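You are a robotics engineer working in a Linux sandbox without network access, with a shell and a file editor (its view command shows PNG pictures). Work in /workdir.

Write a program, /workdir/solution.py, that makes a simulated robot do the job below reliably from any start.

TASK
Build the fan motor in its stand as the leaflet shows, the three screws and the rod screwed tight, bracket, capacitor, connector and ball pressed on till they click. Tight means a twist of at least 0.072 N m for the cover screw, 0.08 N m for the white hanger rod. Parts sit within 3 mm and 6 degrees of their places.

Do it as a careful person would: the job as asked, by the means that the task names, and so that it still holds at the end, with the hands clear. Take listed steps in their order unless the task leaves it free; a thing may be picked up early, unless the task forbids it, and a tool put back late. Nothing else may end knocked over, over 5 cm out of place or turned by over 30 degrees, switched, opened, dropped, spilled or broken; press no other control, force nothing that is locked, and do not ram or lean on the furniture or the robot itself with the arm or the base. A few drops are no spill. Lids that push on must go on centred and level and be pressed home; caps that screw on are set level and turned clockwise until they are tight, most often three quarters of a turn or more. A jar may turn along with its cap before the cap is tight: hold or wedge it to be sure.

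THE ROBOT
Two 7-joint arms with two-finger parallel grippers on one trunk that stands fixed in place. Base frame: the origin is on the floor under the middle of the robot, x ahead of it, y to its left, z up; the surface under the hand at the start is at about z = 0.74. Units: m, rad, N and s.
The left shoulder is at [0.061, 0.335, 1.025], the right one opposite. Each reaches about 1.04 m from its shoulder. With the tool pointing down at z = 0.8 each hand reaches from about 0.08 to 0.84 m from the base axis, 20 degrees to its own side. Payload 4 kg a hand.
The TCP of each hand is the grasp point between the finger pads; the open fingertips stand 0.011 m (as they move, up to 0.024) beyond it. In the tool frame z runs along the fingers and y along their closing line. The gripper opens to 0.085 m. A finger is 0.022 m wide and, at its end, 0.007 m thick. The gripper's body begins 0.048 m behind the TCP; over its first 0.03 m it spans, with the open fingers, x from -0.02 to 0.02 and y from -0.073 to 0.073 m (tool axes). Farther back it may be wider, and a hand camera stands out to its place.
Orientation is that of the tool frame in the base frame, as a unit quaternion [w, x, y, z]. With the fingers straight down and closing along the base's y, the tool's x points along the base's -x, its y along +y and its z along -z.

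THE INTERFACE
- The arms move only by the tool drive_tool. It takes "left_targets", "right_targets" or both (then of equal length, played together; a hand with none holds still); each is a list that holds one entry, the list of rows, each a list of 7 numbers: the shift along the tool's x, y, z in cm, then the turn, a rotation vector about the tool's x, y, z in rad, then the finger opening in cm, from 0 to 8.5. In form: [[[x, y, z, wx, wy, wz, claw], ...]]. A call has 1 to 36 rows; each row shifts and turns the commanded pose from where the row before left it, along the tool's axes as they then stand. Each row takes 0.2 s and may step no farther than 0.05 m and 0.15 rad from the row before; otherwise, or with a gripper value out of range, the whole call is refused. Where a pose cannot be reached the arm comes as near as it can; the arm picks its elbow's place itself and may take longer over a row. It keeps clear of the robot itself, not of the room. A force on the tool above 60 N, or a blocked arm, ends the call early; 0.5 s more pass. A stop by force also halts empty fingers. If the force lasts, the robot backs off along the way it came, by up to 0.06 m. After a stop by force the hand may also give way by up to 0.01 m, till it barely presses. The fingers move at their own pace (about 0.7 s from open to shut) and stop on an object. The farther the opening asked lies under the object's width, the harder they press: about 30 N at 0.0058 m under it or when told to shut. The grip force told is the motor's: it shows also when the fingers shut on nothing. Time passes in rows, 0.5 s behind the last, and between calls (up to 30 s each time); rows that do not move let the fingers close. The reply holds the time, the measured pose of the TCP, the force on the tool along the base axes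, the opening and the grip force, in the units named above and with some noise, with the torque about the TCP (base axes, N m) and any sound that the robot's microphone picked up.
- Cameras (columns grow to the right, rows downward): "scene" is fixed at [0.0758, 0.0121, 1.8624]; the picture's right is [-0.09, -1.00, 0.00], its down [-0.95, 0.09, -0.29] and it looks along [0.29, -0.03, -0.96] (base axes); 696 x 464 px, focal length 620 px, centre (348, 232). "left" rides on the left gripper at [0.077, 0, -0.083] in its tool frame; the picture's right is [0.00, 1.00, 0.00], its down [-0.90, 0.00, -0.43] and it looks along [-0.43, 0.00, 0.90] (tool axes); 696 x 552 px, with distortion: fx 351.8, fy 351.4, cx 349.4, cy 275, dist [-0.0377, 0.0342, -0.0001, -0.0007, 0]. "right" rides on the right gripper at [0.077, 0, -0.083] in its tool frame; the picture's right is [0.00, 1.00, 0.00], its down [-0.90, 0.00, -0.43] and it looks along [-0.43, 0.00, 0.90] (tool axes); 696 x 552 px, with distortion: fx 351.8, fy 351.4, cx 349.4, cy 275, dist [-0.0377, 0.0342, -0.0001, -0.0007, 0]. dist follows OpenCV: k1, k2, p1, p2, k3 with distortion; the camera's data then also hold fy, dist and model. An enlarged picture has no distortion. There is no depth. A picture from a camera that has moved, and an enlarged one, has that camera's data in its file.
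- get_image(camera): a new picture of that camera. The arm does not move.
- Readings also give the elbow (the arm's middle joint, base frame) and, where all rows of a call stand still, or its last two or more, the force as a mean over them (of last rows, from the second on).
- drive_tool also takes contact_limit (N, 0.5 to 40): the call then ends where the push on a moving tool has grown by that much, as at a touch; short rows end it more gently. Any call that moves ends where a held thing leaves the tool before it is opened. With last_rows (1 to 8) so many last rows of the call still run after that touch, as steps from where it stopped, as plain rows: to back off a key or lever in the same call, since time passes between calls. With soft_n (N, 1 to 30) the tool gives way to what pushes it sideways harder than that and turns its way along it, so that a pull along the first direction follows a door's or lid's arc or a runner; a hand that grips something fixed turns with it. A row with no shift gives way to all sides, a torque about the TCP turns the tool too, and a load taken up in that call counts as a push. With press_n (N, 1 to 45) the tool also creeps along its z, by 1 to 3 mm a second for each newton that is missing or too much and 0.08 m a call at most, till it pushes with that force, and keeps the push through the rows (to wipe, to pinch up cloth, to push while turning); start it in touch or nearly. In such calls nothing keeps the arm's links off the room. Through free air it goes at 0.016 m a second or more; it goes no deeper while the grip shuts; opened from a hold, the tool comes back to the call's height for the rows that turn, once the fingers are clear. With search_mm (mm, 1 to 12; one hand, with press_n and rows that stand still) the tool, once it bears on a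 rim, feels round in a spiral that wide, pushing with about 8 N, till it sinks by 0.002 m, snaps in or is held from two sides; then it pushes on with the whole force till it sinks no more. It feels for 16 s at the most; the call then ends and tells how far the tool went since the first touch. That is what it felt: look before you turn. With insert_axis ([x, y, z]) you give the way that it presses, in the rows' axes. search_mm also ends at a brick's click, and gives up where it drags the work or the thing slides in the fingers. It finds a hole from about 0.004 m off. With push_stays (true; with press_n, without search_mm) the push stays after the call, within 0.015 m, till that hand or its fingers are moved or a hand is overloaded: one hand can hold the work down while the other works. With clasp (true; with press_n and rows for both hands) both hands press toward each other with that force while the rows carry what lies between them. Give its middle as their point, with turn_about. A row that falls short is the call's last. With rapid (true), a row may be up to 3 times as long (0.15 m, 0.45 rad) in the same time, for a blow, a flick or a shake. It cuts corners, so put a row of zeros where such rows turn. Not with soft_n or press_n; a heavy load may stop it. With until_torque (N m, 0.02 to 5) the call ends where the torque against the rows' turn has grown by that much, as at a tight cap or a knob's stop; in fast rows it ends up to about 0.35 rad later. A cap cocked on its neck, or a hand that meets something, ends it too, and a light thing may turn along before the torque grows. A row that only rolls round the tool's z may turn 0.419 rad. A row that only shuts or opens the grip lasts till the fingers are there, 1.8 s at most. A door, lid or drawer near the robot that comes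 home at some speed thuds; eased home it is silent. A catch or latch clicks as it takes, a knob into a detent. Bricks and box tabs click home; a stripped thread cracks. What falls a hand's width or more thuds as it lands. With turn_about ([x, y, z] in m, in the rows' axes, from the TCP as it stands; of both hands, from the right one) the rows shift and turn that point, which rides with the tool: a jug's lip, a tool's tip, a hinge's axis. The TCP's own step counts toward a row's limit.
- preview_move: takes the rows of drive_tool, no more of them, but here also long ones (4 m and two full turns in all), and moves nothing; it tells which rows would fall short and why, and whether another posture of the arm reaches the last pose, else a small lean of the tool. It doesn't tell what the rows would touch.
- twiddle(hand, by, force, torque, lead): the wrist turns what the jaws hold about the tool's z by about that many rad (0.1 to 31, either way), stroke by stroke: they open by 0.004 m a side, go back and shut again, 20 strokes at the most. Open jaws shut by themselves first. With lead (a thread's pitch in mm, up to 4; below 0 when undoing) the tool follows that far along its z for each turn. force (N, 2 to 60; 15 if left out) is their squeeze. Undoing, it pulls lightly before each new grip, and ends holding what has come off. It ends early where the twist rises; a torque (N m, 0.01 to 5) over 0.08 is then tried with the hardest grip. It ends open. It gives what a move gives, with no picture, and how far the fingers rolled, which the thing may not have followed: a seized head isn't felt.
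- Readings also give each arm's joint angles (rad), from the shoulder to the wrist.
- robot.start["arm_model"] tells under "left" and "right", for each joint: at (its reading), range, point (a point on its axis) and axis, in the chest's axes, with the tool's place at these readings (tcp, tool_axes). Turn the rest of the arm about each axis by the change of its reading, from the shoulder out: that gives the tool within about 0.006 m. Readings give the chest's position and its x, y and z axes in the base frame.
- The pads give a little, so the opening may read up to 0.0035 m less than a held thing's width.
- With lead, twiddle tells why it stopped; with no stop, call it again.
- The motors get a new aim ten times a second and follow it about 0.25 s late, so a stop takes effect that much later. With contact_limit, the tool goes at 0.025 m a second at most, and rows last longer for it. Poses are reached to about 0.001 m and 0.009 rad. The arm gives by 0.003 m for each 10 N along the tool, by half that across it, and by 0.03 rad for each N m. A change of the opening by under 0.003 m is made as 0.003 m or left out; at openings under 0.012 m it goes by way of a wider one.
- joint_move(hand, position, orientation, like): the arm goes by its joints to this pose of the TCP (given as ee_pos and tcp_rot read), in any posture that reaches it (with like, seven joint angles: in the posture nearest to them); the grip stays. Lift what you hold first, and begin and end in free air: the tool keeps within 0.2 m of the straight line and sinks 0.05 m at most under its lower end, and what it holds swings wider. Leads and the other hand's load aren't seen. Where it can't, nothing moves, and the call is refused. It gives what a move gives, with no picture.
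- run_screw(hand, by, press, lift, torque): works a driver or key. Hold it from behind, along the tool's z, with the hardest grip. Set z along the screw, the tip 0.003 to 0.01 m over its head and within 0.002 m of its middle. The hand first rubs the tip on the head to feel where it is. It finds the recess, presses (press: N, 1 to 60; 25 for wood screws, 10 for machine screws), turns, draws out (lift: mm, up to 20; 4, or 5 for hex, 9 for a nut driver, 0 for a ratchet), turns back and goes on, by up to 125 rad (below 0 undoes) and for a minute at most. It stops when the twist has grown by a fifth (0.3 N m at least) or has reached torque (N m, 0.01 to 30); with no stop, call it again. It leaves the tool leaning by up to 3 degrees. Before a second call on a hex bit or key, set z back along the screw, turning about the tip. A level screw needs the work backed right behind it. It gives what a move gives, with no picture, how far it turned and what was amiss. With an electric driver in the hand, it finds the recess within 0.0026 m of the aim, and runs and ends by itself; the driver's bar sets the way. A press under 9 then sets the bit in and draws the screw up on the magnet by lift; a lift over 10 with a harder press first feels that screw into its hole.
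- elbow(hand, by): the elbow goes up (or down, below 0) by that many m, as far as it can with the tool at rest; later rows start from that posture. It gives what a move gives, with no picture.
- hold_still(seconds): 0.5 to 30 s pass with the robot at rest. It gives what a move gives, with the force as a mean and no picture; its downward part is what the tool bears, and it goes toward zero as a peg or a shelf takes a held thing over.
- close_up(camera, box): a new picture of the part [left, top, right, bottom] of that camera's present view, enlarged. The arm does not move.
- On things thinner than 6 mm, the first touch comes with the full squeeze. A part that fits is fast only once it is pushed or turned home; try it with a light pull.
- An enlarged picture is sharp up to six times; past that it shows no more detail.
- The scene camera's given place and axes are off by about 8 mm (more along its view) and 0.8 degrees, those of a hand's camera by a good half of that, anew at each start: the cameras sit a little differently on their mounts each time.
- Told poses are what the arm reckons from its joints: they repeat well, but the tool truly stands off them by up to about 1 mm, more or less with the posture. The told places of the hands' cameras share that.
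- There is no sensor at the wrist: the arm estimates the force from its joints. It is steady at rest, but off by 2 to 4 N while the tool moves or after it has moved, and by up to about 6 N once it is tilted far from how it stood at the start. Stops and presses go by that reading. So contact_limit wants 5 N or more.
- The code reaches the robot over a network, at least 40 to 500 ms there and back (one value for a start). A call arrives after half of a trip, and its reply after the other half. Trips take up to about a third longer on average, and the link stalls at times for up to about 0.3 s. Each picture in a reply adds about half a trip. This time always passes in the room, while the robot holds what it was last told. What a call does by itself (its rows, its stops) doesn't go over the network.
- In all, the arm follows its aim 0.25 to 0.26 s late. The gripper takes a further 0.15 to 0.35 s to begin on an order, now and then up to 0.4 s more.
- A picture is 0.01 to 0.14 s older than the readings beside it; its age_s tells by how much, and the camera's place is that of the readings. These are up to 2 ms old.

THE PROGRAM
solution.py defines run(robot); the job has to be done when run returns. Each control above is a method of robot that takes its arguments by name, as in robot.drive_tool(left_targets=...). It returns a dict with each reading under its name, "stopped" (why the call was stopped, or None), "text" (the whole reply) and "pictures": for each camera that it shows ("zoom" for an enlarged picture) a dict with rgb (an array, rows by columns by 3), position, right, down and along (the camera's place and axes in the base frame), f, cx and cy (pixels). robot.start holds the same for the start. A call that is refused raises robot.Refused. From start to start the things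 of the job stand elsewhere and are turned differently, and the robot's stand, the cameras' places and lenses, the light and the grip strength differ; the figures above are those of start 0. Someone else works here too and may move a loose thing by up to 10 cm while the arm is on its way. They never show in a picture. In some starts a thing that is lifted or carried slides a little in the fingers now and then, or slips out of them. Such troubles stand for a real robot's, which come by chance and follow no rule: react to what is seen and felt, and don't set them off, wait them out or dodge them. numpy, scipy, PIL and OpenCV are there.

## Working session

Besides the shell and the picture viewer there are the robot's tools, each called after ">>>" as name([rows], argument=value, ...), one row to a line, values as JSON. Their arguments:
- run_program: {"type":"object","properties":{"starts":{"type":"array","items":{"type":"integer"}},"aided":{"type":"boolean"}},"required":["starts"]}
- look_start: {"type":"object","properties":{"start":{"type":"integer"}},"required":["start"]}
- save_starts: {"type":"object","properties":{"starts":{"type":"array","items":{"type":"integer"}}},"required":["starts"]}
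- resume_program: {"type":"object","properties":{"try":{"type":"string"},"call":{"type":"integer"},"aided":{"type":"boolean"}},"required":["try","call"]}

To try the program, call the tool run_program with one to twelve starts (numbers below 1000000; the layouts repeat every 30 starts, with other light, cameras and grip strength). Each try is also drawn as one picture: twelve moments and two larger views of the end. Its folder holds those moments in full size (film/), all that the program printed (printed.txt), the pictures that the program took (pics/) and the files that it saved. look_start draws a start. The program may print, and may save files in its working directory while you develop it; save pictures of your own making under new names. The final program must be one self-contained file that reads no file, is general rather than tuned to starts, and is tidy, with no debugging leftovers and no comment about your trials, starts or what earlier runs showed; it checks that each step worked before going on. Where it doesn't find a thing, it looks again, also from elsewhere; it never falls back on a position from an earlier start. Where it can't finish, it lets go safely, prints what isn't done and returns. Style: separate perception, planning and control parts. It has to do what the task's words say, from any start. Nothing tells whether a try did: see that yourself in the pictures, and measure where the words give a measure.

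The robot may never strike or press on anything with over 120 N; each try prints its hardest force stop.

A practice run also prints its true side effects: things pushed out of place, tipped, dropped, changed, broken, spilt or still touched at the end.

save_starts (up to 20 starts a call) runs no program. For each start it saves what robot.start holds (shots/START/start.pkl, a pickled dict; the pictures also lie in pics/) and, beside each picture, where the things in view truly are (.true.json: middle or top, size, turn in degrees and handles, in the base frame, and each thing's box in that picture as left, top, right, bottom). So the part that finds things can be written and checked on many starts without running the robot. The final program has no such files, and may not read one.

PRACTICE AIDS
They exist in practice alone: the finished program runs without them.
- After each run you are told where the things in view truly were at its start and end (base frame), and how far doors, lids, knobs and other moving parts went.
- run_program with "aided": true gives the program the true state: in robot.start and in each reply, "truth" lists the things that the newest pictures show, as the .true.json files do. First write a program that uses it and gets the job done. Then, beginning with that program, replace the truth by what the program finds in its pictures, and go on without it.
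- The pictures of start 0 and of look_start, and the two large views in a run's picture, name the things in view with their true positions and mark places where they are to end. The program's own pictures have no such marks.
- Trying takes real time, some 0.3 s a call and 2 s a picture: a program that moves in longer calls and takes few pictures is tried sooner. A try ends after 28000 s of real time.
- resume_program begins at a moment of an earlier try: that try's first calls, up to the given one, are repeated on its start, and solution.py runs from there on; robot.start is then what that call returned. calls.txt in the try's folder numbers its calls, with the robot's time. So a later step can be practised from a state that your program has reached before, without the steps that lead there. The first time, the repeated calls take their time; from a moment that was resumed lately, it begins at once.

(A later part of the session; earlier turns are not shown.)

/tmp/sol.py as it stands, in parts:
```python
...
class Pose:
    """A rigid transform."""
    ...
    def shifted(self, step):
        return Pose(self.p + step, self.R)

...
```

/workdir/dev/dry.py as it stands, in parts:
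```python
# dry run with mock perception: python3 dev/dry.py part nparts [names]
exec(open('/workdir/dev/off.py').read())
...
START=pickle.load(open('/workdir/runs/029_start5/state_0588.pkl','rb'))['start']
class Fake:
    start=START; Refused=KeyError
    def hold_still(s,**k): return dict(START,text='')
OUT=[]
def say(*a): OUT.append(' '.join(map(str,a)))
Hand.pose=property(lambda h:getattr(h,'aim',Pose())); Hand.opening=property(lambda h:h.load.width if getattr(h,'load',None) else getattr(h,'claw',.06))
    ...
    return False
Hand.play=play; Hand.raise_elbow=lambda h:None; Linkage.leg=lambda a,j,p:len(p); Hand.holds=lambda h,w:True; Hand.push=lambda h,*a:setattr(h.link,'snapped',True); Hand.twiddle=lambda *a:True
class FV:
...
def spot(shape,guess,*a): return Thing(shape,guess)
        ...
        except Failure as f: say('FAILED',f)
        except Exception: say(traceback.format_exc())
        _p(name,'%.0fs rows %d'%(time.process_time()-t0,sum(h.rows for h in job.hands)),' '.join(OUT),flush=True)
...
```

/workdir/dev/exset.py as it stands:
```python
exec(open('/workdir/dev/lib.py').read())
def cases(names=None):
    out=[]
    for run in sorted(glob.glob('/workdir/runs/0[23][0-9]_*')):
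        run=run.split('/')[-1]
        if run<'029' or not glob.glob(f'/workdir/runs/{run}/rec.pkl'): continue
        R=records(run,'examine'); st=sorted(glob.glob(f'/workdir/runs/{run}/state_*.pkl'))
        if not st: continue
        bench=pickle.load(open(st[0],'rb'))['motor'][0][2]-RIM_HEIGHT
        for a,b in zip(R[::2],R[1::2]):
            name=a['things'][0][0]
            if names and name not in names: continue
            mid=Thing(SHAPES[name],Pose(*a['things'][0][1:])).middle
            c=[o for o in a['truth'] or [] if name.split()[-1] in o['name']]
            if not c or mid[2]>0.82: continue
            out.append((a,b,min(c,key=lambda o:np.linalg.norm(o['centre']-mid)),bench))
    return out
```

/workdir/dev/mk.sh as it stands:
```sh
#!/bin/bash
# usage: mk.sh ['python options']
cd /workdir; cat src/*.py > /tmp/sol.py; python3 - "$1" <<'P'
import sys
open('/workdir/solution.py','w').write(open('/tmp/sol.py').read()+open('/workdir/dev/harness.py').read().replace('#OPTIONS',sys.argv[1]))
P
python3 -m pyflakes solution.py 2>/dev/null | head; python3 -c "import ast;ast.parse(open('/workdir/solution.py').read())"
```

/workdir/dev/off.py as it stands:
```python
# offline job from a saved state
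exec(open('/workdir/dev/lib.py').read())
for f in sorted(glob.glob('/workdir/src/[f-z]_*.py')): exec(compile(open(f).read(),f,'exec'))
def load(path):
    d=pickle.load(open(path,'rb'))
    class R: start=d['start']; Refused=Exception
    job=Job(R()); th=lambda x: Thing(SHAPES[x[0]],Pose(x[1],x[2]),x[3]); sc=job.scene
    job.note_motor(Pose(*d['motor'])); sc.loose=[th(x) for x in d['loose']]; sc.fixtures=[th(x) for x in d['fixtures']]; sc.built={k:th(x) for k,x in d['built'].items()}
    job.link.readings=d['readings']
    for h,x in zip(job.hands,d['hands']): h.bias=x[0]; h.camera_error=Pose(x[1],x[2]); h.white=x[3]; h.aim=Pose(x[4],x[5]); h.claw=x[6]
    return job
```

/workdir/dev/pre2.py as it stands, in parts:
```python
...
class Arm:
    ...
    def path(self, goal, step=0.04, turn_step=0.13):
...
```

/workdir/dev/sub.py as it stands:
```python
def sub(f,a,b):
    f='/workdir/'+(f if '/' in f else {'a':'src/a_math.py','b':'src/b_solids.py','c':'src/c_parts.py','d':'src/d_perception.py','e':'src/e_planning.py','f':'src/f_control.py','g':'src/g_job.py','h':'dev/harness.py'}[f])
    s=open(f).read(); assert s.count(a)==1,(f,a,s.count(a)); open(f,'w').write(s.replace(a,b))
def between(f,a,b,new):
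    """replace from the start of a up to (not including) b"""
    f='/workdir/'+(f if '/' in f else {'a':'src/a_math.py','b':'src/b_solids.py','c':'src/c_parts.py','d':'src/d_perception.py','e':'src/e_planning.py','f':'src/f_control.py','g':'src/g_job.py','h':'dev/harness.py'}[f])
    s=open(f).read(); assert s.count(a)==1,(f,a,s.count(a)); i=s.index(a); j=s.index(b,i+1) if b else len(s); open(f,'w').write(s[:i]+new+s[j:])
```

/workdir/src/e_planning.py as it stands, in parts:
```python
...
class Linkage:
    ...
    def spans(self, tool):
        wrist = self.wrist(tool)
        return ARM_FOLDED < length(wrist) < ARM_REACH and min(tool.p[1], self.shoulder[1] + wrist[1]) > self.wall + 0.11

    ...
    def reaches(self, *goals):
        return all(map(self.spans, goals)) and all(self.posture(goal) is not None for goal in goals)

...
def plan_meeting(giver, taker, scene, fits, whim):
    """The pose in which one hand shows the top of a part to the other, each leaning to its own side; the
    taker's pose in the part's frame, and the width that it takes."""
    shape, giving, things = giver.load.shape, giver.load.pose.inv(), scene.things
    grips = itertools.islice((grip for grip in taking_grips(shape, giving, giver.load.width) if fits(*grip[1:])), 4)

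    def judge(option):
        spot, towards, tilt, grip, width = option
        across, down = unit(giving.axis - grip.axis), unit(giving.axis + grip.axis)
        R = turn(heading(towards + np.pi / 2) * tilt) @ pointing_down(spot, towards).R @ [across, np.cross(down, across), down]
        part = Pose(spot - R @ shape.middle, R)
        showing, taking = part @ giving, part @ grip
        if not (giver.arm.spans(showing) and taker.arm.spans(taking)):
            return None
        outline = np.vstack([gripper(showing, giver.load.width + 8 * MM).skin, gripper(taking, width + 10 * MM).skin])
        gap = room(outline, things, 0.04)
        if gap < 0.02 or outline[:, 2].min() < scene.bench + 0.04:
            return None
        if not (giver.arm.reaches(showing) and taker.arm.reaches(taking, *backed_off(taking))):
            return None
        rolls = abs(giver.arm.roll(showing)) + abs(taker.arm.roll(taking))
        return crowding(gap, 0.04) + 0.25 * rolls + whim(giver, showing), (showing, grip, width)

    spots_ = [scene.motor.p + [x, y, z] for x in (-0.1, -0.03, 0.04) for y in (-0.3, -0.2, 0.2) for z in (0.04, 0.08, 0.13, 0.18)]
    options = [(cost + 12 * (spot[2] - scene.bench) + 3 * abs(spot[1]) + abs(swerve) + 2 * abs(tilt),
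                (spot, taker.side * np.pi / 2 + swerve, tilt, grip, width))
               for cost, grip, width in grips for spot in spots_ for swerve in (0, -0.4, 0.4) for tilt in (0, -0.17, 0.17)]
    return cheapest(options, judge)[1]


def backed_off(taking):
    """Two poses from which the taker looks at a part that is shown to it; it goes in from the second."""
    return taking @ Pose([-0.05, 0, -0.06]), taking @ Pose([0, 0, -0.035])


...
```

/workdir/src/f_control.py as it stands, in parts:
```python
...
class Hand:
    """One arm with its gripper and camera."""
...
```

```bash
cd /workdir; cat > /tmp/p1.py <<'P'
import sys; sys.path.insert(0,'dev')
from sub import *
sub('e',"""        if not (giver.arm.spans(showing) and taker.arm.spans(taking)):
            return None
""","""        giver_way, taker_way = (showing, showing @ Pose(-Z * 0.05)), (taking, *backed_off(taking))
        giver_way, taker_way = ([*way, way[-1].shifted(Z * 0.04)] for way in (giver_way, taker_way))
        if not (all(map(giver.arm.spans, giver_way)) and all(map(taker.arm.spans, taker_way))):
            return None
""")
sub('e',"""        if not (giver.arm.reaches(showing) and taker.arm.reaches(taking, *backed_off(taking))):
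""","""        if not (giver.arm.reaches(*giver_way) and taker.arm.reaches(*taker_way)):
""")
sub('e',"""    spots_ = [scene.motor.p + [x, y, z] for x in (-0.1, -0.03, 0.04) for y in (-0.3, -0.2, 0.2) for z in (0.04, 0.08, 0.13, 0.18)]
    options = [(cost + 12 * (spot[2] - scene.bench) + 3 * abs(spot[1]) + abs(swerve) + 2 * abs(tilt),
""","""    spots_ = [scene.motor.p + [x, y, z] for x in (-0.1, -0.03, 0.04) for y in (-0.3, -0.2, -0.13, 0.13, 0.2)
              for z in (0.04, 0.08, 0.13, 0.18)]
    options = [(cost + 12 * (spot[2] - scene.bench) + 3 * abs(spot[1]) + abs(swerve) + 2 * abs(tilt)
                + 2 * (abs(spot[1] - scene.motor.p[1]) < 0.15),
""")
sub('dev/dry.py',"    def hold_still(s,**k): return dict(START,text='')\n","    def hold_still(s,**k): return dict(START,text='')\n    def joint_move(s,**k): say('[SWING]'); return dict(START,text='')\n")
sub('dev/dry.py',"except Exception: say(traceback.format_exc())","except Exception: say(traceback.format_exc()[-200:].replace('\\n',' '))")
sub('dev/dry.py',"Hand.play=play;","Hand.swing_to=lambda h,g:(say('[SWING]'),setattr(h,'aim',g)); Hand.play=play;")
P
python3 /tmp/p1.py; (FLIP=1 timeout 500 python3 dev/dry.py 0 4 > /tmp/d0.txt 2>&1 & FLIP=1 timeout 500 python3 dev/dry.py 1 4 > /tmp/d1.txt 2>&1; wait); cat /tmp/d0.txt /tmp/d1.txt | cut -c1-420
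```

```text
020_start1 42s rows 6055 screw:shift l l0 o14; screw:shift l l0 o14; bracket:pass r l10 o14; <85/66 z869> capacitor:right r l35 o8; connector:pass r l30 o14; <75/75 z867> ball:pass r l0 o14; <65/85 z912> [SWING]
021_start10 45s rows 5836 screw:pass r l0 o8; bracket:pass r l0 o14; <75/75 z826> connector:pass r l30 o14; <75/75 z867> ball:pass r l0 o14; <75/75 z915>
021_start22 34s rows 6016 screw:shift r l0 o14; bracket:pass r l30 o14; <65/85 z863> [SWING] capacitor:shift r l0 o14; capacitor:right r l45 o14; connector:pass r l0 o14; <75/75 z865> ball:pass r l0 o14; <75/75 z915>
021_start8 27s rows 5590 bracket:pass r l10 o14; <75/75 z826> connector:pass r l30 o14; <75/75 z867> ball:pass r l0 o14; <75/75 z865> [ONE VIEW ball [ 411.   51. 1006.] [ 0.4  0.3 -0.9] ['there is no free way to [0.21 0.04 1.2 ]']]
029_start1 37s rows 5945 bracket:pass r l0 o14; <75/75 z827> connector:pass r l0 o14; <75/75 z916> ball:pass r l0 o14; <65/85 z913> [SWING]
029_start4 38s rows 5788 screw:shift l l0 o14; screw:shift l l0 o14; bracket:pass r l10 o14; <85/66 z870> capacitor:shift r l0 o14; capacitor:right r l35 o14; connector:pass r l0 o14; <75/75 z866> ball:pass r l0 o14; <75/75 z916> [ONE VIEW ball [ 412.    2. 1006.] [ 0.4  0.3 -0.9] ['there is no free way to [ 0.21 -0.    1.16]']]
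030_start2 54s rows 6027 screw:shift r l0 o14; bracket:pass r l10 o14; <85/66 z870> capacitor:shift r l0 o14; connector:pass r l0 o14; <75/75 z915> ball:pass r l0 o14; <75/75 z915>
031_start14 27s rows 5898 screw:pass r l0 o8; screw:shift r l0 o14; screw:shift r l0 o14; bracket:pass r l20 o4; <85/66 z870> connector:pass r l30 o8; <75/75 z867> ball:pass r l0 o14; <75/75 z915> [ONE VIEW ball [ 511.   50. 1006.] [ 0.3  0.4 -0.9] ['[0.52 0.06 0.99] cannot be looked at']]
031_start22 37s rows 6098 screw:pass r l0 o8; screw:shift r l10 o14; bracket:pass r l10 o14; <75/75 z826> capacitor:shift r l0 o14; capacitor:right r l35 o14; connector:pass r l0 o14; <75/75 z866> ball:pass r l0 o14; <75/75 z916>
bearing hidden 0.00/0.05 angle 94/93 | rotor ring hidden 0.17/0.17 angle 91/91 | stator hidden 0.06/0.29 angle 90/63 | spacer hidden 0.00/0.16 angle 95/94 | upper cover hidden 0.10/0.14 angle 74/67 | screw hidden 0.07/0.38 angle 93/91 | collar hidden 0.13/0.17 angle 95/93 | bracket hidden 0.19/0.57 angle 75/33 | capacitor hidden 0.03/0.23 angle 95/94 | connector hidden 0.09/0.91 angle 64/52 | rod hidden 0.11/0.44 ang
021_start14 29s rows 6082 screw:shift r l0 o14; screw:shift r l0 o14; bracket:pass r l20 o8; <85/66 z870> capacitor:right r l35 o5; connector:pass r l30 o8; <75/75 z867> ball:pass r l0 o14; <75/75 z915> [ONE VIEW ball [ 512.   51. 1006.] [ 0.4  0.4 -0.9] ['[0.52 0.06 0.99] cannot be looked at']]
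021_start3 31s rows 5417 bracket:pass r l10 o14; <75/75 z826> connector:pass r l0 o14; <75/75 z865> ball:pass r l0 o14; <75/75 z915>
025_start2 61s rows 6495 spacer:shift l l5 o14; spacer:right l l55 o14; screw:shift r l0 o14; bracket:pass r l10 o14; <85/66 z870> capacitor:shift r l0 o14; capacitor:right r l35 o14; connector:pass r l30 o14; <75/75 z867> ball:pass r l0 o14; <75/75 z915>
029_start10 47s rows 6006 screw:pass r l0 o5; bracket:pass r l30 o14; <75/75 z827> capacitor:right r l35 o14; connector:pass r l30 o14; <75/75 z868> ball:pass r l0 o14; <75/75 z916>
029_start5 28s rows 5481 screw:shift r l10 o14; bracket:pass r l10 o14; <85/66 z870> connector:pass r l30 o14; <75/75 z867> ball:pass r l0 o14; <75/75 z916>
030_start7 31s rows 5873 bracket:pass r l10 o14; <85/66 z870> capacitor:right l l45 o14; capacitor:right l l45 o14; connector:pass r l30 o14; <75/75 z868> ball:pass r l0 o14; <65/85 z913> [SWING]
031_start17 35s rows 6007 screw:shift r l0 o14; bracket:pass r l0 o14; <75/75 z826> connector:pass r l0 o14; <75/75 z916> ball:pass r l0 o14; <75/75 z916>
031_start4 36s rows 5752 screw:shift l l0 o14; screw:shift l l0 o14; bracket:pass r l10 o14; <85/66 z870> capacitor:shift r l0 o14; capacitor:right r l35 o14; connector:pass r l30 o14; <75/75 z867> ball:pass r l0 o14; <75/75 z916> [ONE VIEW ball [ 413.    1. 1006.] [ 0.3  0.4 -0.9] ['there is no free way to [ 0.21 -0.    1.16]']]
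bearing hidden 0.00/0.09 angle 94/92 | rotor ring hidden 0.11/0.17 angle 101/91 | stator hidden 0.06/0.30 angle 91/63 | spacer hidden 0.10/0.19 angle 94/93 | upper cover hidden 0.10/0.14 angle 74/67 | screw hidden 0.07/0.32 angle 93/92 | collar hidden 0.14/0.24 angle 94/84 | bracket hidden 0.19/0.53 angle 75/38 | capacitor hidden 0.03/0.21 angle 95/94 | connector hidden 0.09/0.16 angle 93/52 | rod hidden 0.11/0.44 an
```

```bash
cd /workdir; cat /tmp/t6.py; cat dev/ev.py | head -60; cat src/d_perception.py
```

```text
exec(open('/workdir/dev/exset.py').read())
cv2.setNumThreads(1)
C=cases(sys.argv[3:])[int(sys.argv[1])::int(sys.argv[2])]
for a,b,tr,bench in C:
    va,(t,)=view_of(a); vb,_=view_of(b); t0=time.time()
    r=measure(t,[va,vb],bench,[x for x in va.blinds if x.shape.name!='gripper'])
    print(t.shape.name,a['run'][1:],a['at'],'was %.2f t%.0f'%(quality(t.shape,t.pose,[va,vb]),t.pose.tilt/DEG),'truth t',tr['tilt'], 'now',r and '%.2f t%.0f d%s'%(r.quality,r.pose.tilt/DEG,((r.middle-tr['centre'])*1e3).round(1)),'%.0fs'%(time.time()-t0),flush=True)
# survey evaluation: python3 dev/ev.py part nparts
exec(open('/workdir/dev/lib.py').read())
import collections
def truth_things(s,extra=()):
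    T=[]
    def add(o):
        if not any(t['name']==o['name'] and np.linalg.norm(np.array(t['centre'])-o['centre'])<0.01 for t in T): T.append(o)
    for o in extra: add(o)
    for f in glob.glob(f'/workdir/shots/{s}/pics/*.true.json'):
        d=json.load(open(f))
        for o in (d['things'] if isinstance(d,dict) else d): add(o)
    return T
def cases():
    for g in sorted(glob.glob('/workdir/runs/02[01]_*/data.pkl')):
        s=int(g.split('start')[1].split('/')[0])
        if s in(23,26,28): continue
        def make(g=g,s=s):
            d=pickle.load(open(g,'rb')); C=cams(s,d)
            V=[View(d[k],*C[h],[gripper(Pose(*d[k]['tool']),d[k]['opening'])]) for h in('right','left') for k in d if k.startswith('tile'+h)]
            return V,Pose(d['org']+[.0178,.007,.781]),truth_things(s,d['things'])
        yield g.split('/')[-2],make
    for st in sorted(glob.glob('/workdir/runs/0*/state_00[5-7]?.pkl')):
        run=st.split('/')[-2]
        if run[:3] in('022','024','025') and run!='025_start2': continue
        def make(st=st,run=run):
            d=pickle.load(open(st,'rb')); calls=[c for c in sorted(picfiles(run)) if c<=d['calls']][-8:]; V=[]
            for k,c in enumerate(calls):
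                h=d['hands'][1 if k<4 else 0]; base=picfile(run,c)
                p=json.load(open(base+'.json')); p['rgb']=np.array(Image.open(base+'.png').convert('RGB')); p['position']=np.array(p['position'])+h[0]
                v=View(p,Pose(h[1],h[2]),h[3]); v.hands=[gripper(v.told@CAMERA_ON_TOOL.inv(),0.06)]; V.append(v)
            return V,Pose(*d['motor']),truth_things(int(run.split('start')[1])%30)
        yield run,make
if __name__=='__main__':
    part,n=int(sys.argv[1]),int(sys.argv[2]); ims=[]; Q=collections.defaultdict(list); cv2.setNumThreads(1)
    for k,(name,make) in enumerate(cases()):
        if k%n!=part or (len(sys.argv)>3 and not any(name.endswith(a) for a in sys.argv[3:])): continue
        V,motor,T=make(); t0=time.process_time(); org=motor.p-[.0178,.007,.781]
        found=recognise(V,[s.shape for s in leaflet_steps()]+[STRIP,DRIVER],motor,[Thing(LOWER_COVER,motor)])
        out=[]
        for o in T:
            sh=NAMES.get(o['name']); c=np.array(o['centre'])
            if sh is None or sh is DRIVER: continue
            if sh is UPPER_COVER: c=c-[.01,0,0]
            m=[t for t in found if t.shape is sh and np.linalg.norm((t.middle-c)[:2])<0.012]
            if m: Q[sh.name].append(m[0].quality); m[0].ok=True
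            else:
                out.append(f'MISS {sh.name} {np.round((c-org)*1e3)} t{o["tilt"]}')
                v=min(V,key=lambda v:np.abs((v.project(c)-v.size/2)/v.size).max()); v.explain([]); ims.append(draw(v,sh,Pose(c-sh.middle),crop=2,txt=f'{name[9:]} miss {sh.name}'))
        for t in found:
            r=t.middle-org
            if t.shape is STRIP and length(r[:2]-[-.112,-.183])<.005 or t.shape is DRIVER and length(r[:2]-[-.055,-.257])<.015: Q[t.shape.name].append(t.quality)
            elif not hasattr(t,'ok'):
                out.append(f'FALSE {t.shape.name} {np.round(r*1e3)} {t.quality:.2f}')
                v=min(V,key=lambda v:np.abs((v.project(t.middle)-v.size/2)/v.size).max()); v.explain([]); ims.append(draw(v,t.shape,t.pose,crop=2,txt=f'{name[9:]} false {t.shape.name}'))
        out+=[f'NO {s.name}' for s in(STRIP,DRIVER) if not any(t.shape is s for t in found)]
        print(name,'%.0fs'%(time.process_time()-t0),'; '.join(out),flush=True)
    for k,v in Q.items(): print(k,np.sort(v)[:4],'med %.2f'%np.median(v),end=' | ')
    import resource; print('rss',resource.getrusage(resource.RUSAGE_SELF).ru_maxrss//1000)
    if ims: montage(ims[:18],6,f'/tmp/m{part+1}.png')


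# ======================================================================================
# Perception
# ======================================================================================

# Spans of log(red / green), log(blue / green) and log brightness against the picture's median.
COLOURS = {
    'light': ((-0.4, 0.4), (-0.4, 0.4), (0.05, 9)),
    'pale': ((-0.13, 0.08), (-0.14, 0.2), (-0.15, 9)),
    'grey': ((-0.13, 0.14), (-0.25, 0.2), (-0.7, 9)),
    'black': ((-0.13, 0.09), (-0.1, 0.22), (-9, -0.25)),
    'blue': ((-9, -0.1), (0.3, 9), (-9, 9)),
    'brass': ((0.0, 0.38), (-9, -0.48), (-9, 9)),
    'lime': ((-0.13, 0.1), (-0.6, 0.15), (-0.5, 9)),
    'copper': ((0.33, 9), (-9, 0), (-9, 9)),
    'brown': ((0.12, 0.45), (-0.4, 0), (-9, -0.26)),
    'green': ((-0.4, -0.13), (-0.2, 0.1), (-0.7, 0.7)),
}
COLOUR_BLUR = 0.03, 0.05, 0.1
LEAST_QUALITY, FAIR_QUALITY, GOOD_QUALITY = 0.3, 0.5, 0.65

# How far a thing may be expected to be off, along and about x, y and z.
LOOSE = (5 * MM, 5 * MM, 5 * MM, 0.3, 0.3, 0.3)
LEVEL = (5 * MM, 5 * MM, 0.05 * MM, 0.001, 0.001, 0.3)
BUILT_IN = (MM, MM, 0.01 * MM, 0.0005, 0.0005, 0.02)
HELD = (MM, MM, 0.01 * MM, 0.0005, 0.0005, 0.0005)
SPOTTED = (3 * MM, 3 * MM, 3 * MM, 0.05, 0.05, 0.05)


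class View:
    """An enlarged picture with the place of its camera."""

    def __init__(self, picture, camera_error=Pose(), white=np.ones(3), hands=()):
        axes = np.array([picture['right'], picture['down'], picture['along']]).T
        self.told = Pose(picture['position'], orthonormal(axes))
        self.camera = self.told @ camera_error
        self.focal, self.centre = picture['f'], np.array([picture['cx'], picture['cy']]) - 0.5
        self.rgb = cv2.GaussianBlur(picture['rgb'].astype(np.float32), (0, 0), 0.9)
        self.size = np.array(self.rgb.shape[1::-1])
        self.white, self.hands = white, hands
        self.explain([])

    def project(self, points):
        seen = self.camera.inv() @ points
        return seen[..., :2] / np.maximum(seen[..., 2:], 0.01) * self.focal + self.centre

    def inside(self, pixels):
        u, v = pixels[..., 0], pixels[..., 1]
        return (u > 2) & (v > 2) & (u < self.size[0] - 3) & (v < self.size[1] - 3)

    def pixel_size(self, point):
        return (self.camera.inv() @ point)[2] / self.focal

    def ground(self, pixels, height):
        rays = np.c_[(pixels - self.centre) / self.focal, np.ones(len(pixels))] @ self.camera.R.T
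        return self.camera.p + rays * (height - self.camera.p[2]) / np.minimum(rays[:, 2:], -0.3)

    def colour(self, name):
        """How much each pixel is of that colour, from 0 to 1. Steel is what is greyer than its surroundings."""
        if name not in self.maps:
            red, green, blue = cv2.split(np.log((self.rgb + 8) / np.float32(self.white)))
            if name == 'steel':
                chroma = np.hypot(red - green, blue - green)
                around = cv2.medianBlur(np.uint8(np.minimum(chroma, 1) * 255), 71) / np.float32(255)
                share = np.clip(0.5 + (0.65 * around - chroma) / 0.06, 0, 1)
            else:
                values = red - green, blue - green, green - np.median(green[::4, ::4])
                share = np.prod([np.clip(0.5 + np.minimum(value - low, high - value) / (2 * blur), 0, 1)
                                 for value, (low, high), blur in zip(values, COLOURS[name], COLOUR_BLUR)], 0)
            self.maps[name] = share * self.unexplained
        return self.maps[name]

    def explain(self, things):
        """Takes note of things in the view: they hide edges, and their colours are not those of other things."""
        self.blinds = [thing for thing in [*things, *self.hands] if self.inside(self.project(thing.skin)).any()]
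        self.maps, self.unexplained = {}, np.ones(self.rgb.shape[:2], np.uint8)
        for thing in self.blinds:
            if thing.shape is not STRIP and thing not in self.hands:
                pixels, radius = self.project(thing.skin), int(3.5 * MM * self.focal / length(thing.middle - self.camera.p))
                for pixel in pixels[self.inside(pixels)].astype(int).tolist():
                    cv2.circle(self.unexplained, pixel, radius, 0, -1)

    def grain(self, blur):
        """The direction of the edges near each pixel, as the cosine and sine of twice its angle."""
        blur = round(max(blur, 0.8), 1)
        if blur not in self.maps:
            light = np.log(self.rgb + 30)
            dx, dy = cv2.Sobel(light, -1, 1, 0, scale=1 / 8), cv2.Sobel(light, -1, 0, 1, scale=1 / 8)
            xx, yy, xy = (cv2.GaussianBlur(product.sum(2), (0, 0), blur) for product in (dx * dx, dy * dy, dx * dy))
            self.maps[blur] = np.dstack([xx - yy, 2 * xy]) / (xx + yy + 0.025 ** 2)[..., None]
        return self.maps[blur]

    def project_shifted(self, points, shifts):
        seen = np.float32(self.camera.inv() @ points) + np.float32(shifts @ self.camera.R)[:, None]
        return seen[..., :2] * (np.float32(self.focal) / np.maximum(seen[..., 2:], 0.01)) + np.float32(self.centre)

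    def paint_score(self, shape, pose, shifts=np.zeros((1, 3))):
        """How well the colours agree with a thing at each of the shifts, from 0 to 1."""
        scores = []
        for name, shows, points in shape.coat(pose):
            pixels = self.project_shifted(pose @ points, shifts)
            share = sample(self.colour(name), pixels)
            scores.append(((share if shows else 1 - share) * self.inside(pixels)).mean(1))
        return np.prod(scores, axis=0) ** (2 / max(len(scores), 2))

    def edge_score(self, shape, pose, shifts=np.zeros((1, 3)), slack=0.0):
        """The share of a thing's edges that the picture bears out, at each of the shifts."""
        points, directions = self.outline(shape, pose)
        if len(points) < 8:
            return np.zeros(len(shifts))
        du, dv = unit(self.project(points + directions * 0.1 * MM) - self.project(points)).T
        pixels = self.project_shifted(points, shifts)
        grain = sample(self.grain(slack / self.pixel_size(pose.p)), pixels)
        agreement = grain[..., 0] * (dv * dv - du * du) - grain[..., 1] * 2 * du * dv
        return (np.maximum(agreement, 0) ** 2 * self.inside(pixels)).mean(1)

    def outline(self, shape, pose):
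        """Points and directions of the edges that this view can show of a thing."""
        edges = shape.outline(pose.inv() @ self.camera.p)
        points, directions = pose @ edges[:, :3], edges[:, 3:] @ pose.R.T
        clear = np.ones(len(points), bool)
        for blind in self.blinds:
            clear &= ~blind.hides(points, self.camera.p)
        return points[clear], directions[clear]

    def edge_offsets(self, points, directions, reach):
        """How far from each point, across its edge, the picture shows an edge."""
        across = unit(np.cross(directions, points - self.camera.p))
        pixel = self.pixel_size(points.mean(0))
        reach = max(reach / pixel, 2)
        steps = np.arange(-int(reach) - 2, int(reach) + 3)
        pixels = self.project(points[:, None] + across[:, None] * steps[:, None] * pixel)
        profile = sample(self.rgb, pixels)
        slope = length(profile[:, 2:] - profile[:, :-2]) / (profile.mean((1, 2))[:, None] + 30)
        before, here, after = slope[:, :-2], slope[:, 1:-1], slope[:, 2:]
        merit = ((here >= before) & (here > after)) * here * np.exp(-(steps[2:-2] / reach) ** 2)
        best = np.arange(len(points)), merit.argmax(1)
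        fine = 0.5 * (before[best] - after[best]) / np.minimum(before[best] - 2 * here[best] + after[best], -1e-6)
        weight = np.clip(merit[best] / 0.1 - 0.3, 0, 1) * self.inside(pixels).all(1)
        return (steps[2:-2][best[1]] + np.clip(fine, -1, 1)) * pixel, across, weight


def sample(image, pixels):
    flat = np.float32(pixels).reshape(-1, 2)
    rows = np.resize(flat, (len(flat) // 1024 + 1, 1024, 2))
    values = cv2.remap(image, rows, None, cv2.INTER_LINEAR, borderMode=cv2.BORDER_REPLICATE)
    return values.reshape(-1, *image.shape[2:])[:len(flat)].reshape(pixels.shape[:-1] + image.shape[2:])


def fit(shape, pose, views, reach=2 * MM, leeway=LOOSE, axes=np.eye(3)):
    """Moves a thing till its edges lie on those in the views. The leeway says how far it may be
    expected to shift along and to turn about the axes."""
    start, stiffness = pose, (0.3 * MM / np.array(leeway)) ** 2
    for reach in np.geomspace(reach, 0.3 * MM, 7):
        middle = pose @ shape.middle
        rows, offsets, weights = [np.zeros((0, 6))], [[]], [[]]
        for view in views:
            points, directions = view.outline(shape, pose)
            if len(points):
                offset, across, weight = view.edge_offsets(points, directions, reach)
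                rows.append(np.c_[across @ axes, np.cross(points - middle, across) @ axes])
                offsets.append(offset)
                weights.append(weight)
        rows, offsets, weights = np.vstack(rows), np.concatenate(offsets), np.concatenate(weights)
        back = np.r_[(start @ shape.middle - middle) @ axes, turn_vector(start.R @ pose.R.T) @ axes]
        step = np.zeros(6)
        for _ in range(4):
            trust = weights / (1 + ((offsets - rows @ step) / (reach / 3)) ** 2)
            step = np.linalg.solve(rows.T @ (rows * trust[:, None]) + np.diag(stiffness),
                                   rows.T @ (trust * offsets) + stiffness * back)
        pose = pose.turned(turn(axes @ step[3:]), middle).shifted(axes @ step[:3])
    return pose


def evidence(shape, pose, views):
    return np.mean([view.edge_score(shape, pose)[0] for view in views])


def quality(shape, pose, views):
    """How well the views bear a thing out by its edges and its paints, from 0 to 1."""
    def merit(view):
        shown = len(view.outline(shape, pose)[0]) / max(len(shape.outline(pose.inv() @ view.camera.p)), 1)
        edges, paints = np.r_[view.edge_score(shape, pose), view.paint_score(shape, pose)] ** shape.cues
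        return shown ** 0.5 * edges * (0.1 + 0.9 * paints)

    return np.mean([merit(view) for view in views])


def grid(low, high, step):
    x, y = np.meshgrid(*(np.arange(low[k], high[k] + step / 2, step) for k in (0, 1)), indexing='ij')
    return np.c_[x.ravel(), y.ravel(), np.zeros(x.size)]


def cube(reach):
    return np.array(list(itertools.product(np.linspace(-reach, reach, 13), repeat=3)))


def sightings(view, shape, floor, most, near, lies=None):
    """The likeliest places of a shape that rests at the floor's height, near a point (with how far from it):
    first by colour, then by edges."""
    corners = view.ground(view.size * np.array([[0, 0], [0, 1], [1, 0], [1, 1]]), floor)
< truncated lines 269-271 >
...m(low, high), coarse) + Z * floor
    pixels, across = view.project(places), int(2.5 * shape.size / view.pixel_size(places.mean(0)))
    nearby = cv2.blur(view.colour(shape.paints[0][0]), (across, across))
    places = places[view.inside(pixels) & (sample(nearby, pixels) > 0.015)]
    nudges = grid(-coarse * np.ones(2), coarse * np.ones(2), fine)
    found = []
    for lie in (lies or shape.lies) if len(places) else ():
        period = 2 * np.pi if Thing(shape, lie).stance == FALLEN else 2 * np.pi / shape.turns if shape.turns else 0
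        count = int(period * shape.size / (2 * coarse)) + 1
        yaws = np.arange(count) * period / count
        scores = np.array([view.paint_score(shape, upright((0, 0, 0), yaw) @ lie, places) for yaw in yaws])
        for _ in range(most):
            best = scores.max(0).argmax()
            place, fitness = places[best], scores[:, best].copy()
            if fitness.max() < 0.25:
                break
            scores[:, length(places - place) < max(0.8 * shape.size, 3 * coarse)] = 0
            steps = int(coarse / fine) + 1 if period else 1
            trials = []
            for yaw in yaws[fitness >= 0.7 * fitness.max()]:
                for offset in ((np.arange(steps) + 0.5) / steps - 0.5) * period / count:
                    pose = upright(place, yaw + offset) @ lie
                    score = view.edge_score(shape, pose, nudges, fine / 2) + 0.3 * view.paint_score(shape, pose, nudges)
                    trials.append((score.max(), pose.shifted(nudges[score.argmax()])))
            found.append(max(trials, key=lambda trial: trial[0])[1])
    return found


def fitted(shape, start, views, reach, leeway=LOOSE, axes=np.eye(3)):
    pose = fit(shape, start, views, reach, leeway, axes)
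    return Thing(shape, pose, quality(shape, pose, views))


def settle(shape, pose, views, bench):
    """Fits a loose thing: level on a board or on the bare bench, or leaning if that explains the views better."""
    pivot, footing = pose @ shape.coat(pose)[0][2].mean(0), Thing(shape, pose).footing
    sight = (pivot - views[0].camera.p) / (pivot - views[0].camera.p)[2]
    flatten = swing(footing.axis, Z)
    level, footing = pose.turned(flatten, pivot), footing.turned(flatten, pivot)
    around = (pose @ shape.middle) * [1, 1, 0] + ring_points(shape.size + 3 * MM, bench, 2 * MM)
    bare = float(sample(views[0].colour('green'), views[0].project(around)).mean())
    floors = [bench + BOARD_HEIGHT] * (bare < 0.9) + [bench] * (bare > 0.2)
    best = finest(fitted(shape, level.shifted(sight * (floor - footing.p[2])), views, 2 * MM, LEVEL) for floor in floors)
    if shape.leans and 0.03 < best.quality < (0.8 if bare > 0.1 else 0.45):
        bearings = np.linspace(0, 2 * np.pi, max(8, int(shape.size / (3 * MM))), endpoint=False)
        starts = [pose] + [level.turned(turn(heading(bearing) * shape.leans), pivot) for bearing in bearings]
        tilted = finest(fitted(shape, start, views, max(2 * MM, shape.size / 20)) for start in starts)
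        if tilted.quality > best.quality + 0.07:
            return tilted
    return best


def measure(thing, views, bench, others):
    """A loose thing as close views show it; if they do not bear it out well, the best match near its place."""
    shape, floor = thing.shape, bench + BOARD_HEIGHT
    seen = [settle(shape, thing.pose, views, bench)]
    if seen[0].quality < 0.75:
        seen += [settle(shape, pose, views, bench) for view in views
                 for pose in sightings(view, shape, floor, 1 + (len(shape.lies) > 1), (thing.middle, 20 * MM))]
    believable = plausible if plausible(thing, others) else possible
    return finest(match for match in seen if believable(match, others))


def finest(things):
    return max(things, key=lambda thing: thing.quality, default=None)


def spot(shape, guess, views, reach, turns=()):
    """Finds a thing in mid-air or on other things. It is within reach of the guess, or of the guess after
    one of the turns."""
    shifts, trials = cube(reach), []
    for vector in [0 * Z, *turns]:
        pose = guess.turned(turn(vector), guess @ shape.middle)
        scores = sum(view.edge_score(shape, pose, shifts, reach / 12) for view in views)
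        pose = fit(shape, pose.shifted(shifts[scores.argmax()]), views, reach / 5, SPOTTED)
        trials.append(Thing(shape, pose, evidence(shape, pose, views) - 0.06 * bool(trials)))
    return finest(trials)


def swings(axis):
    """The turns that a thing may have made between the pads."""
    return [axis * angle * DEG for angle in (-24, -12, 12, 24)]


def perched(shape, guess, views):
    """Finds a part that rests on the motor or its stand, maybe askew."""
    return spot(shape, guess, views, 9 * MM, [heading(k * np.pi / 2) * min(0.25, 5 * MM / shape.size) for k in range(4)])


def reconciled(thing, own, side):
    """The two arms disagree a little on where things are. Gives both views, the one from the side shifted so
    that its line of sight to the thing meets the other's."""
    shifts, across = cube(3 * MM), unit(np.cross(own.camera.p - thing.middle, side.camera.p - thing.middle))
    here, there = (shifts[np.argmax(view.edge_score(thing.shape, thing.pose, shifts, 0.25 * MM) - 15 * length(shifts))]
                   for view in (own, side))
    side = copy.copy(side)
    side.camera = side.camera.shifted(across * np.clip((here - there) @ across, -2 * MM, 2 * MM))
    return [own, side]


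def held_pose(thing, tool, views):
    """Where a thing is between the fingers. The first view, the hand's own, tells that best, but not whether the
    thing has slid along the fingers or swung between them. A view from the side does, if it is by more than a little."""
    shape, pose = thing.shape, thing.pose
    seen = spot(shape, pose, reconciled(thing, *views) if len(views) > 1 else views, 3 * MM)
    if seen.quality < GOOD_QUALITY:
        seen = max(seen, spot(shape, pose, views, 7 * MM, swings(tool.R[:, 1])),
                   key=lambda trial: trial.quality + 0.04 * (trial is seen))
    if len(views) > 1 and seen.quality > LEAST_QUALITY:
        swung, slid = seen.pose.R @ pose.R.T, (seen.middle - thing.middle) @ tool.R
        if length(turn_vector(swung)) * shape.size > 0.8 * MM:
            pose = pose.turned(swung, thing.middle)
        pose = pose.shifted(tool.R @ (slid * [1, 1, abs(slid[2]) > 1.2 * MM]))
    return fit(shape, pose, views[:1], 1.2 * MM, HELD, tool.R)


def turned_round(thing, views, sweep):
    """Roughly where a part of the motor is that may have turned about its axis by up to the sweep."""
    shifts, step = grid(-2 * MM * np.ones(2), 2 * MM * np.ones(2), 0.5 * MM), 0.8 * MM / thing.shape.size
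    trials = []
    for angle in np.arange(-int(sweep / step), int(sweep / step) + 1) * step:
        pose = thing.pose @ upright((0, 0, 0), angle)
        scores = np.mean([view.edge_score(thing.shape, pose, shifts, 0.3 * MM) for view in views], 0)
        scores -= 0.2 * abs(angle) + 5 * length(shifts)
        trials.append((scores.max(), pose.shifted(shifts[scores.argmax()])))
    return max(trials, key=lambda trial: trial[0])[1]


def screw_head(screw, view):
    """Where a screw in the motor is, seen from above."""
    shifts = grid(-2.5 * MM * np.ones(2), 2.5 * MM * np.ones(2), 0.25 * MM)
    start = screw.shifted(shifts[view.edge_score(SCREW, screw, shifts, 0.15 * MM).argmax()])
    return fit(SCREW, start, [view], 0.5 * MM, BUILT_IN)


def likeness(screw, before, after):
    """How alike two views from one place show the cross in a screw's head: near 1 if it has not turned."""
    top = screw.p + Z * 20 * MM
    disc = np.vstack([ring_points(radius * MM, 0, 0.15 * MM) for radius in np.arange(0.6, 2.5, 0.2)])
    shifts = grid(-0.8 * MM * np.ones(2), 0.8 * MM * np.ones(2), 0.08 * MM)
    old = sample(before.rgb, before.project(top + disc)).mean(-1)
    new = sample(after.rgb, after.project_shifted(top + disc, shifts)).mean(-1)
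    return np.max(unit(new - new.mean(1, keepdims=True)) @ unit(old - old.mean()))


def looks_seated(thing, views):
    """Whether the views bear a part out where it is to be, and not better higher up or askew."""
    free = fit(thing.shape, thing.pose, views)
    astray = abs(free.p[2] - thing.pose.p[2]) > 1.8 * MM or free.tilt > 5 * DEG
    there, elsewhere = (evidence(thing.shape, pose, views) for pose in (thing.pose, free))
    return there > LEAST_QUALITY and not (astray and elsewhere > there + 0.12)


def recognise(views, shapes, motor, known):
    """The things of these shapes that the views show on the bench, beside the known ones. Large things come
    first, so that no part of one is taken for a small thing."""
    found, bench, area = [], motor.p[2] - RIM_HEIGHT, (motor.p + BENCH_MIDDLE, BENCH_HALF)
    for shape in sorted(set(shapes), key=lambda shape: -shape.size):
        count, others, candidates, chosen = shapes.count(shape), [*known, *found], [], []
        for view in views:
            view.explain(others)
        for lie in shape.lies:
            if len(chosen) == count and chosen[-1].quality > GOOD_QUALITY:
                break
            candidates += [settle(shape, pose, [view], bench) for view in views
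                           for pose in sightings(view, shape, bench + BOARD_HEIGHT, count + 2, area, [lie])
                           if plausible(Thing(shape, pose), others)]
            chosen = []
            for thing in sorted(candidates, key=lambda thing: -thing.quality):
                if len(chosen) < count and thing.quality > LEAST_QUALITY and plausible(thing, others + chosen):
                    chosen.append(thing)
        found += chosen
    return found


def find_on_stand(views, shape, motor, known):
    """A thing that has fallen onto the stand or into the motor, in a list; or an empty list."""
    for view in views:
        view.explain([])
    floors = motor.p[2] + np.array([PLATE_HEIGHT - RIM_HEIGHT, -20 * MM, 0, 25 * MM, 55 * MM])
    guesses = [pose for view in views for floor in floors for pose in sightings(view, shape, floor, 2, (motor.p, 0.1))]
    guesses = sorted(guesses, key=lambda pose: -evidence(shape, pose, views))[:8]
    things = [perched(shape, guess, views) for guess in guesses]
    best = finest(thing for thing in things if plausible(thing, [other for other in known if other.shape is shape]))
    return [best] if best and best.quality > FAIR_QUALITY else []


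def possible(thing, others):
    return not any(clash(thing, other) for other in others)


def plausible(thing, others):
    """Whether a thing may well be where it seems to be. Many a speck looks like a standing screw, but
    a screw does not land on its tip."""
    if thing.shape is SCREW and thing.stance == UPRIGHT:
        if not any(other.shape is STRIP and other.distance(thing.pose.p) < 5 * MM for other in others):
            return False
    return possible(thing, others)


def clash(a, b):
    """Whether two things would take up the same room."""
    if a.shape is b.shape:
        return length(a.middle - b.middle) < 0.8 * a.shape.size
    if {a.shape, b.shape} == {SCREW, STRIP} or length(a.middle - b.middle) > a.shape.size + b.shape.size:
        return False
    small, large = sorted((a, b), key=lambda thing: thing.shape.size)
    above = small.middle + Z * np.arange(0, 0.06, 3 * MM)[:, None]
    return large.distance(above).min() < 0 or (large.distance(small.skin) < -MM).mean() > 0.15


def right_way_up(thing, view):
    """The capacitor's larger line of print is the one nearer to its top."""
    if thing.shape is not CAPACITOR or thing.stance != FALLEN:
        return thing
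    face = spots(np.arange(-13, 13, 0.25), [8], np.linspace(3, 23, 100))
    ink = sample(view.rgb[..., 1], view.project(thing.pose @ face)).reshape(-1, 100).std(0)
    rows = np.flatnonzero(ink > 0.5 * ink.max())
    if np.diff(rows, append=0).argmax() < len(rows) / 2:
        return thing
    return Thing(CAPACITOR, thing.pose.turned(turn(thing.pose.R[:, 1] * np.pi), thing.middle), thing.quality)


class Ground:
    """The top of the bench and of the boards near a thing: what does not show green is taken for a board."""

    def __init__(self, view, point, bench):
        self.bench, self.low = bench, point[:2] - 50 * MM
        cells = grid(self.low, self.low + 100 * MM, MM) + Z * (bench + BOARD_HEIGHT)
        bare = sample(view.colour('green'), view.project(cells)).reshape(101, 101) > 0.5
        self.gap = np.pad(ndimage.distance_transform_edt(ndimage.median_filter(bare, 3)), 1) * MM

    def distance(self, points):
        gap = self.gap[tuple(np.clip(np.round((points[:, :2] - self.low) / MM).astype(int) + 1, 0, 102).T)]
        above = points[:, 2] - self.bench - BOARD_HEIGHT
        return np.minimum(np.where(gap > 0, np.hypot(gap, np.maximum(above, 0)), above), above + BOARD_HEIGHT)


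class Level:
    """Level ground."""

    def __init__(self, height):
        self.height = height

    def distance(self, points):
        return points[:, 2] - self.height


def find_stand(view, bench, near=(0 * Z, np.inf)):
    """The lower cover, as a camera sees it that may sit some millimetres off its told place."""
    starts = [pose for guess in sightings(view, LOWER_COVER, bench, 2, near) for depth in range(-28, 29, 7)
              for pose in sightings(view, LOWER_COVER, bench + depth * MM, 1, (guess.p, 18 * MM))]
    stand = finest(fitted(LOWER_COVER, start, [view], 3 * MM, LOOSE[:3] + LEVEL[3:]) for start in starts)
    stand = stand and fitted(LOWER_COVER, stand.pose, [view], 1.2 * MM)
    if stand is None or stand.quality < GOOD_QUALITY or stand.pose.tilt > 3.5 * DEG:
        return None
    return stand.pose @ upright((0, 0, 0), wrap(stand.pose.yaw, EAR_ANGLES[1]) - stand.pose.yaw)


def calibrate(sights, rim=None):
    """How a camera sits off its told place, from its views and where the lower cover seems to be in them; where
    that cover is; and how far the views disagree. The height of the rim, if known, settles what they leave open."""
    views, stands = zip(*sights)
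    marks = np.array([heading(angle) * EAR_RADIUS for angle in EAR_ANGLES])
    seen = [(view.camera.inv() @ stand) @ marks for view, stand in zip(views, stands)]

    def unpack(x):
        return Pose(x[:3], turn(x[3:6])), upright([x[6], x[7], rim or x[8]], x[9])

    def misses(x):
        error, cover = unpack(x)
        return np.concatenate([((view.told @ error) @ points - cover @ marks).ravel()
                               for view, points in zip(views, seen)] + [x[:3] * 0.02, x[3:6] * 0.04])

    result = least_squares(misses, np.r_[np.zeros(6), stands[0].p, stands[0].yaw], x_scale=MM)
    return *unpack(result.x), np.abs(result.fun[:-6]).max()


def white_of(view, stand):
    """The colour that white has in a camera's pictures, from the lower cover's rim."""
    rim = np.median(sample(view.rgb, view.project(stand @ band(0, 65.5))), 0)
    return rim / rim[1]
```

```bash
cd /workdir; (timeout 500 python3 /tmp/t6.py 0 2 bracket connector ball > /tmp/d0.txt 2>&1 & timeout 500 python3 /tmp/t6.py 1 2 bracket connector ball > /tmp/d1.txt 2>&1; wait); cat /tmp/d0.txt /tmp/d1.txt | sort | cut -c1-120 | head -70
```

```text
ball 30_start0 906 was 0.73 t0 truth t 0 now 0.73 t0 d[-1.4 -0.6 -0. ] 1s
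ball 31_start1 992 was 0.77 t0 truth t 0 now 0.77 t0 d[-0.1  0.5  1. ] 0s
ball 31_start2 1113 was 0.54 t0 truth t 0 now 0.54 t0 d[ 0.  -0.5  0.1] 0s
ball 31_start8 844 was 0.72 t0 truth t 0 now 0.73 t0 d[-0.2 -1.3  0.3] 1s
bracket 29_start5 627 was 0.74 t0 truth t 0 now 0.70 t0 d[1.5 0.1 0.3] 2s
bracket 30_start0 676 was 0.70 t0 truth t 0 now 0.70 t0 d[-0.8 -0.7  0. ] 2s
bracket 30_start2 797 was 0.72 t0 truth t 0 now 0.73 t0 d[-0.3 -0.   0.2] 2s
bracket 30_start2 805 was 0.80 t0 truth t 0 now 0.77 t0 d[-0.9 -0.8  0.2] 0s
bracket 30_start7 753 was 0.75 t0 truth t 0 now 0.75 t0 d[ 1.2 -1.   0.6] 0s
bracket 30_start7 761 was 0.80 t0 truth t 0 now 0.80 t0 d[ 1.1 -1.5  0.6] 0s
bracket 31_start1 740 was 0.73 t0 truth t 0 now 0.74 t0 d[-0.5  0.3  1. ] 2s
bracket 31_start1 748 was 0.83 t0 truth t 0 now 0.84 t0 d[-0.4 -0.2  1. ] 0s
bracket 31_start14 691 was 0.77 t0 truth t 0 now 0.78 t0 d[-0.7 -0.4  0.2] 1s
bracket 31_start2 836 was 0.61 t0 truth t 0 now 0.61 t0 d[-0.1 -0.8  0.1] 2s
bracket 31_start2 844 was 0.75 t0 truth t 0 now 0.75 t0 d[-0.7 -1.2  0.1] 0s
bracket 31_start22 648 was 0.60 t0 truth t 0 now 0.60 t0 d[1.  0.4 0.4] 3s
bracket 31_start7 675 was 0.67 t0 truth t 0 now 0.68 t0 d[ 0.5 -0.3  0.7] 3s
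bracket 31_start7 683 was 0.74 t0 truth t 0 now 0.75 t0 d[ 0.4 -1.2  0.7] 3s
bracket 31_start8 616 was 0.72 t0 truth t 0 now 0.73 t0 d[ 0.2 -0.8  0.3] 2s
connector 29_start5 749 was 0.83 t0 truth t 0 now 0.83 t0 d[ 1.4 -0.6  0.3] 0s
connector 30_start0 756 was 0.87 t0 truth t 0 now 0.87 t0 d[-1.4 -0.7 -0. ] 0s
connector 31_start1 833 was 0.88 t0 truth t 0 now 0.88 t0 d[-0.2  0.7  1. ] 0s
connector 31_start2 964 was 0.66 t0 truth t 0 now 0.66 t0 d[ 0.3 -1.4  0.1] 1s
connector 31_start7 795 was 0.70 t0 truth t 0 now 0.70 t0 d[0.5 0.1 0.7] 1s
connector 31_start8 704 was 0.66 t0 truth t 0 now 0.66 t0 d[-0.3 -0.3  0.3] 1s
```

```bash
cd /workdir; dev/mk.sh ""; du -sh runs; df -h /workdir | tail -1
```

```text
5.2G	runs
/dev/vda        252G  6.8G   75G   9% /
```

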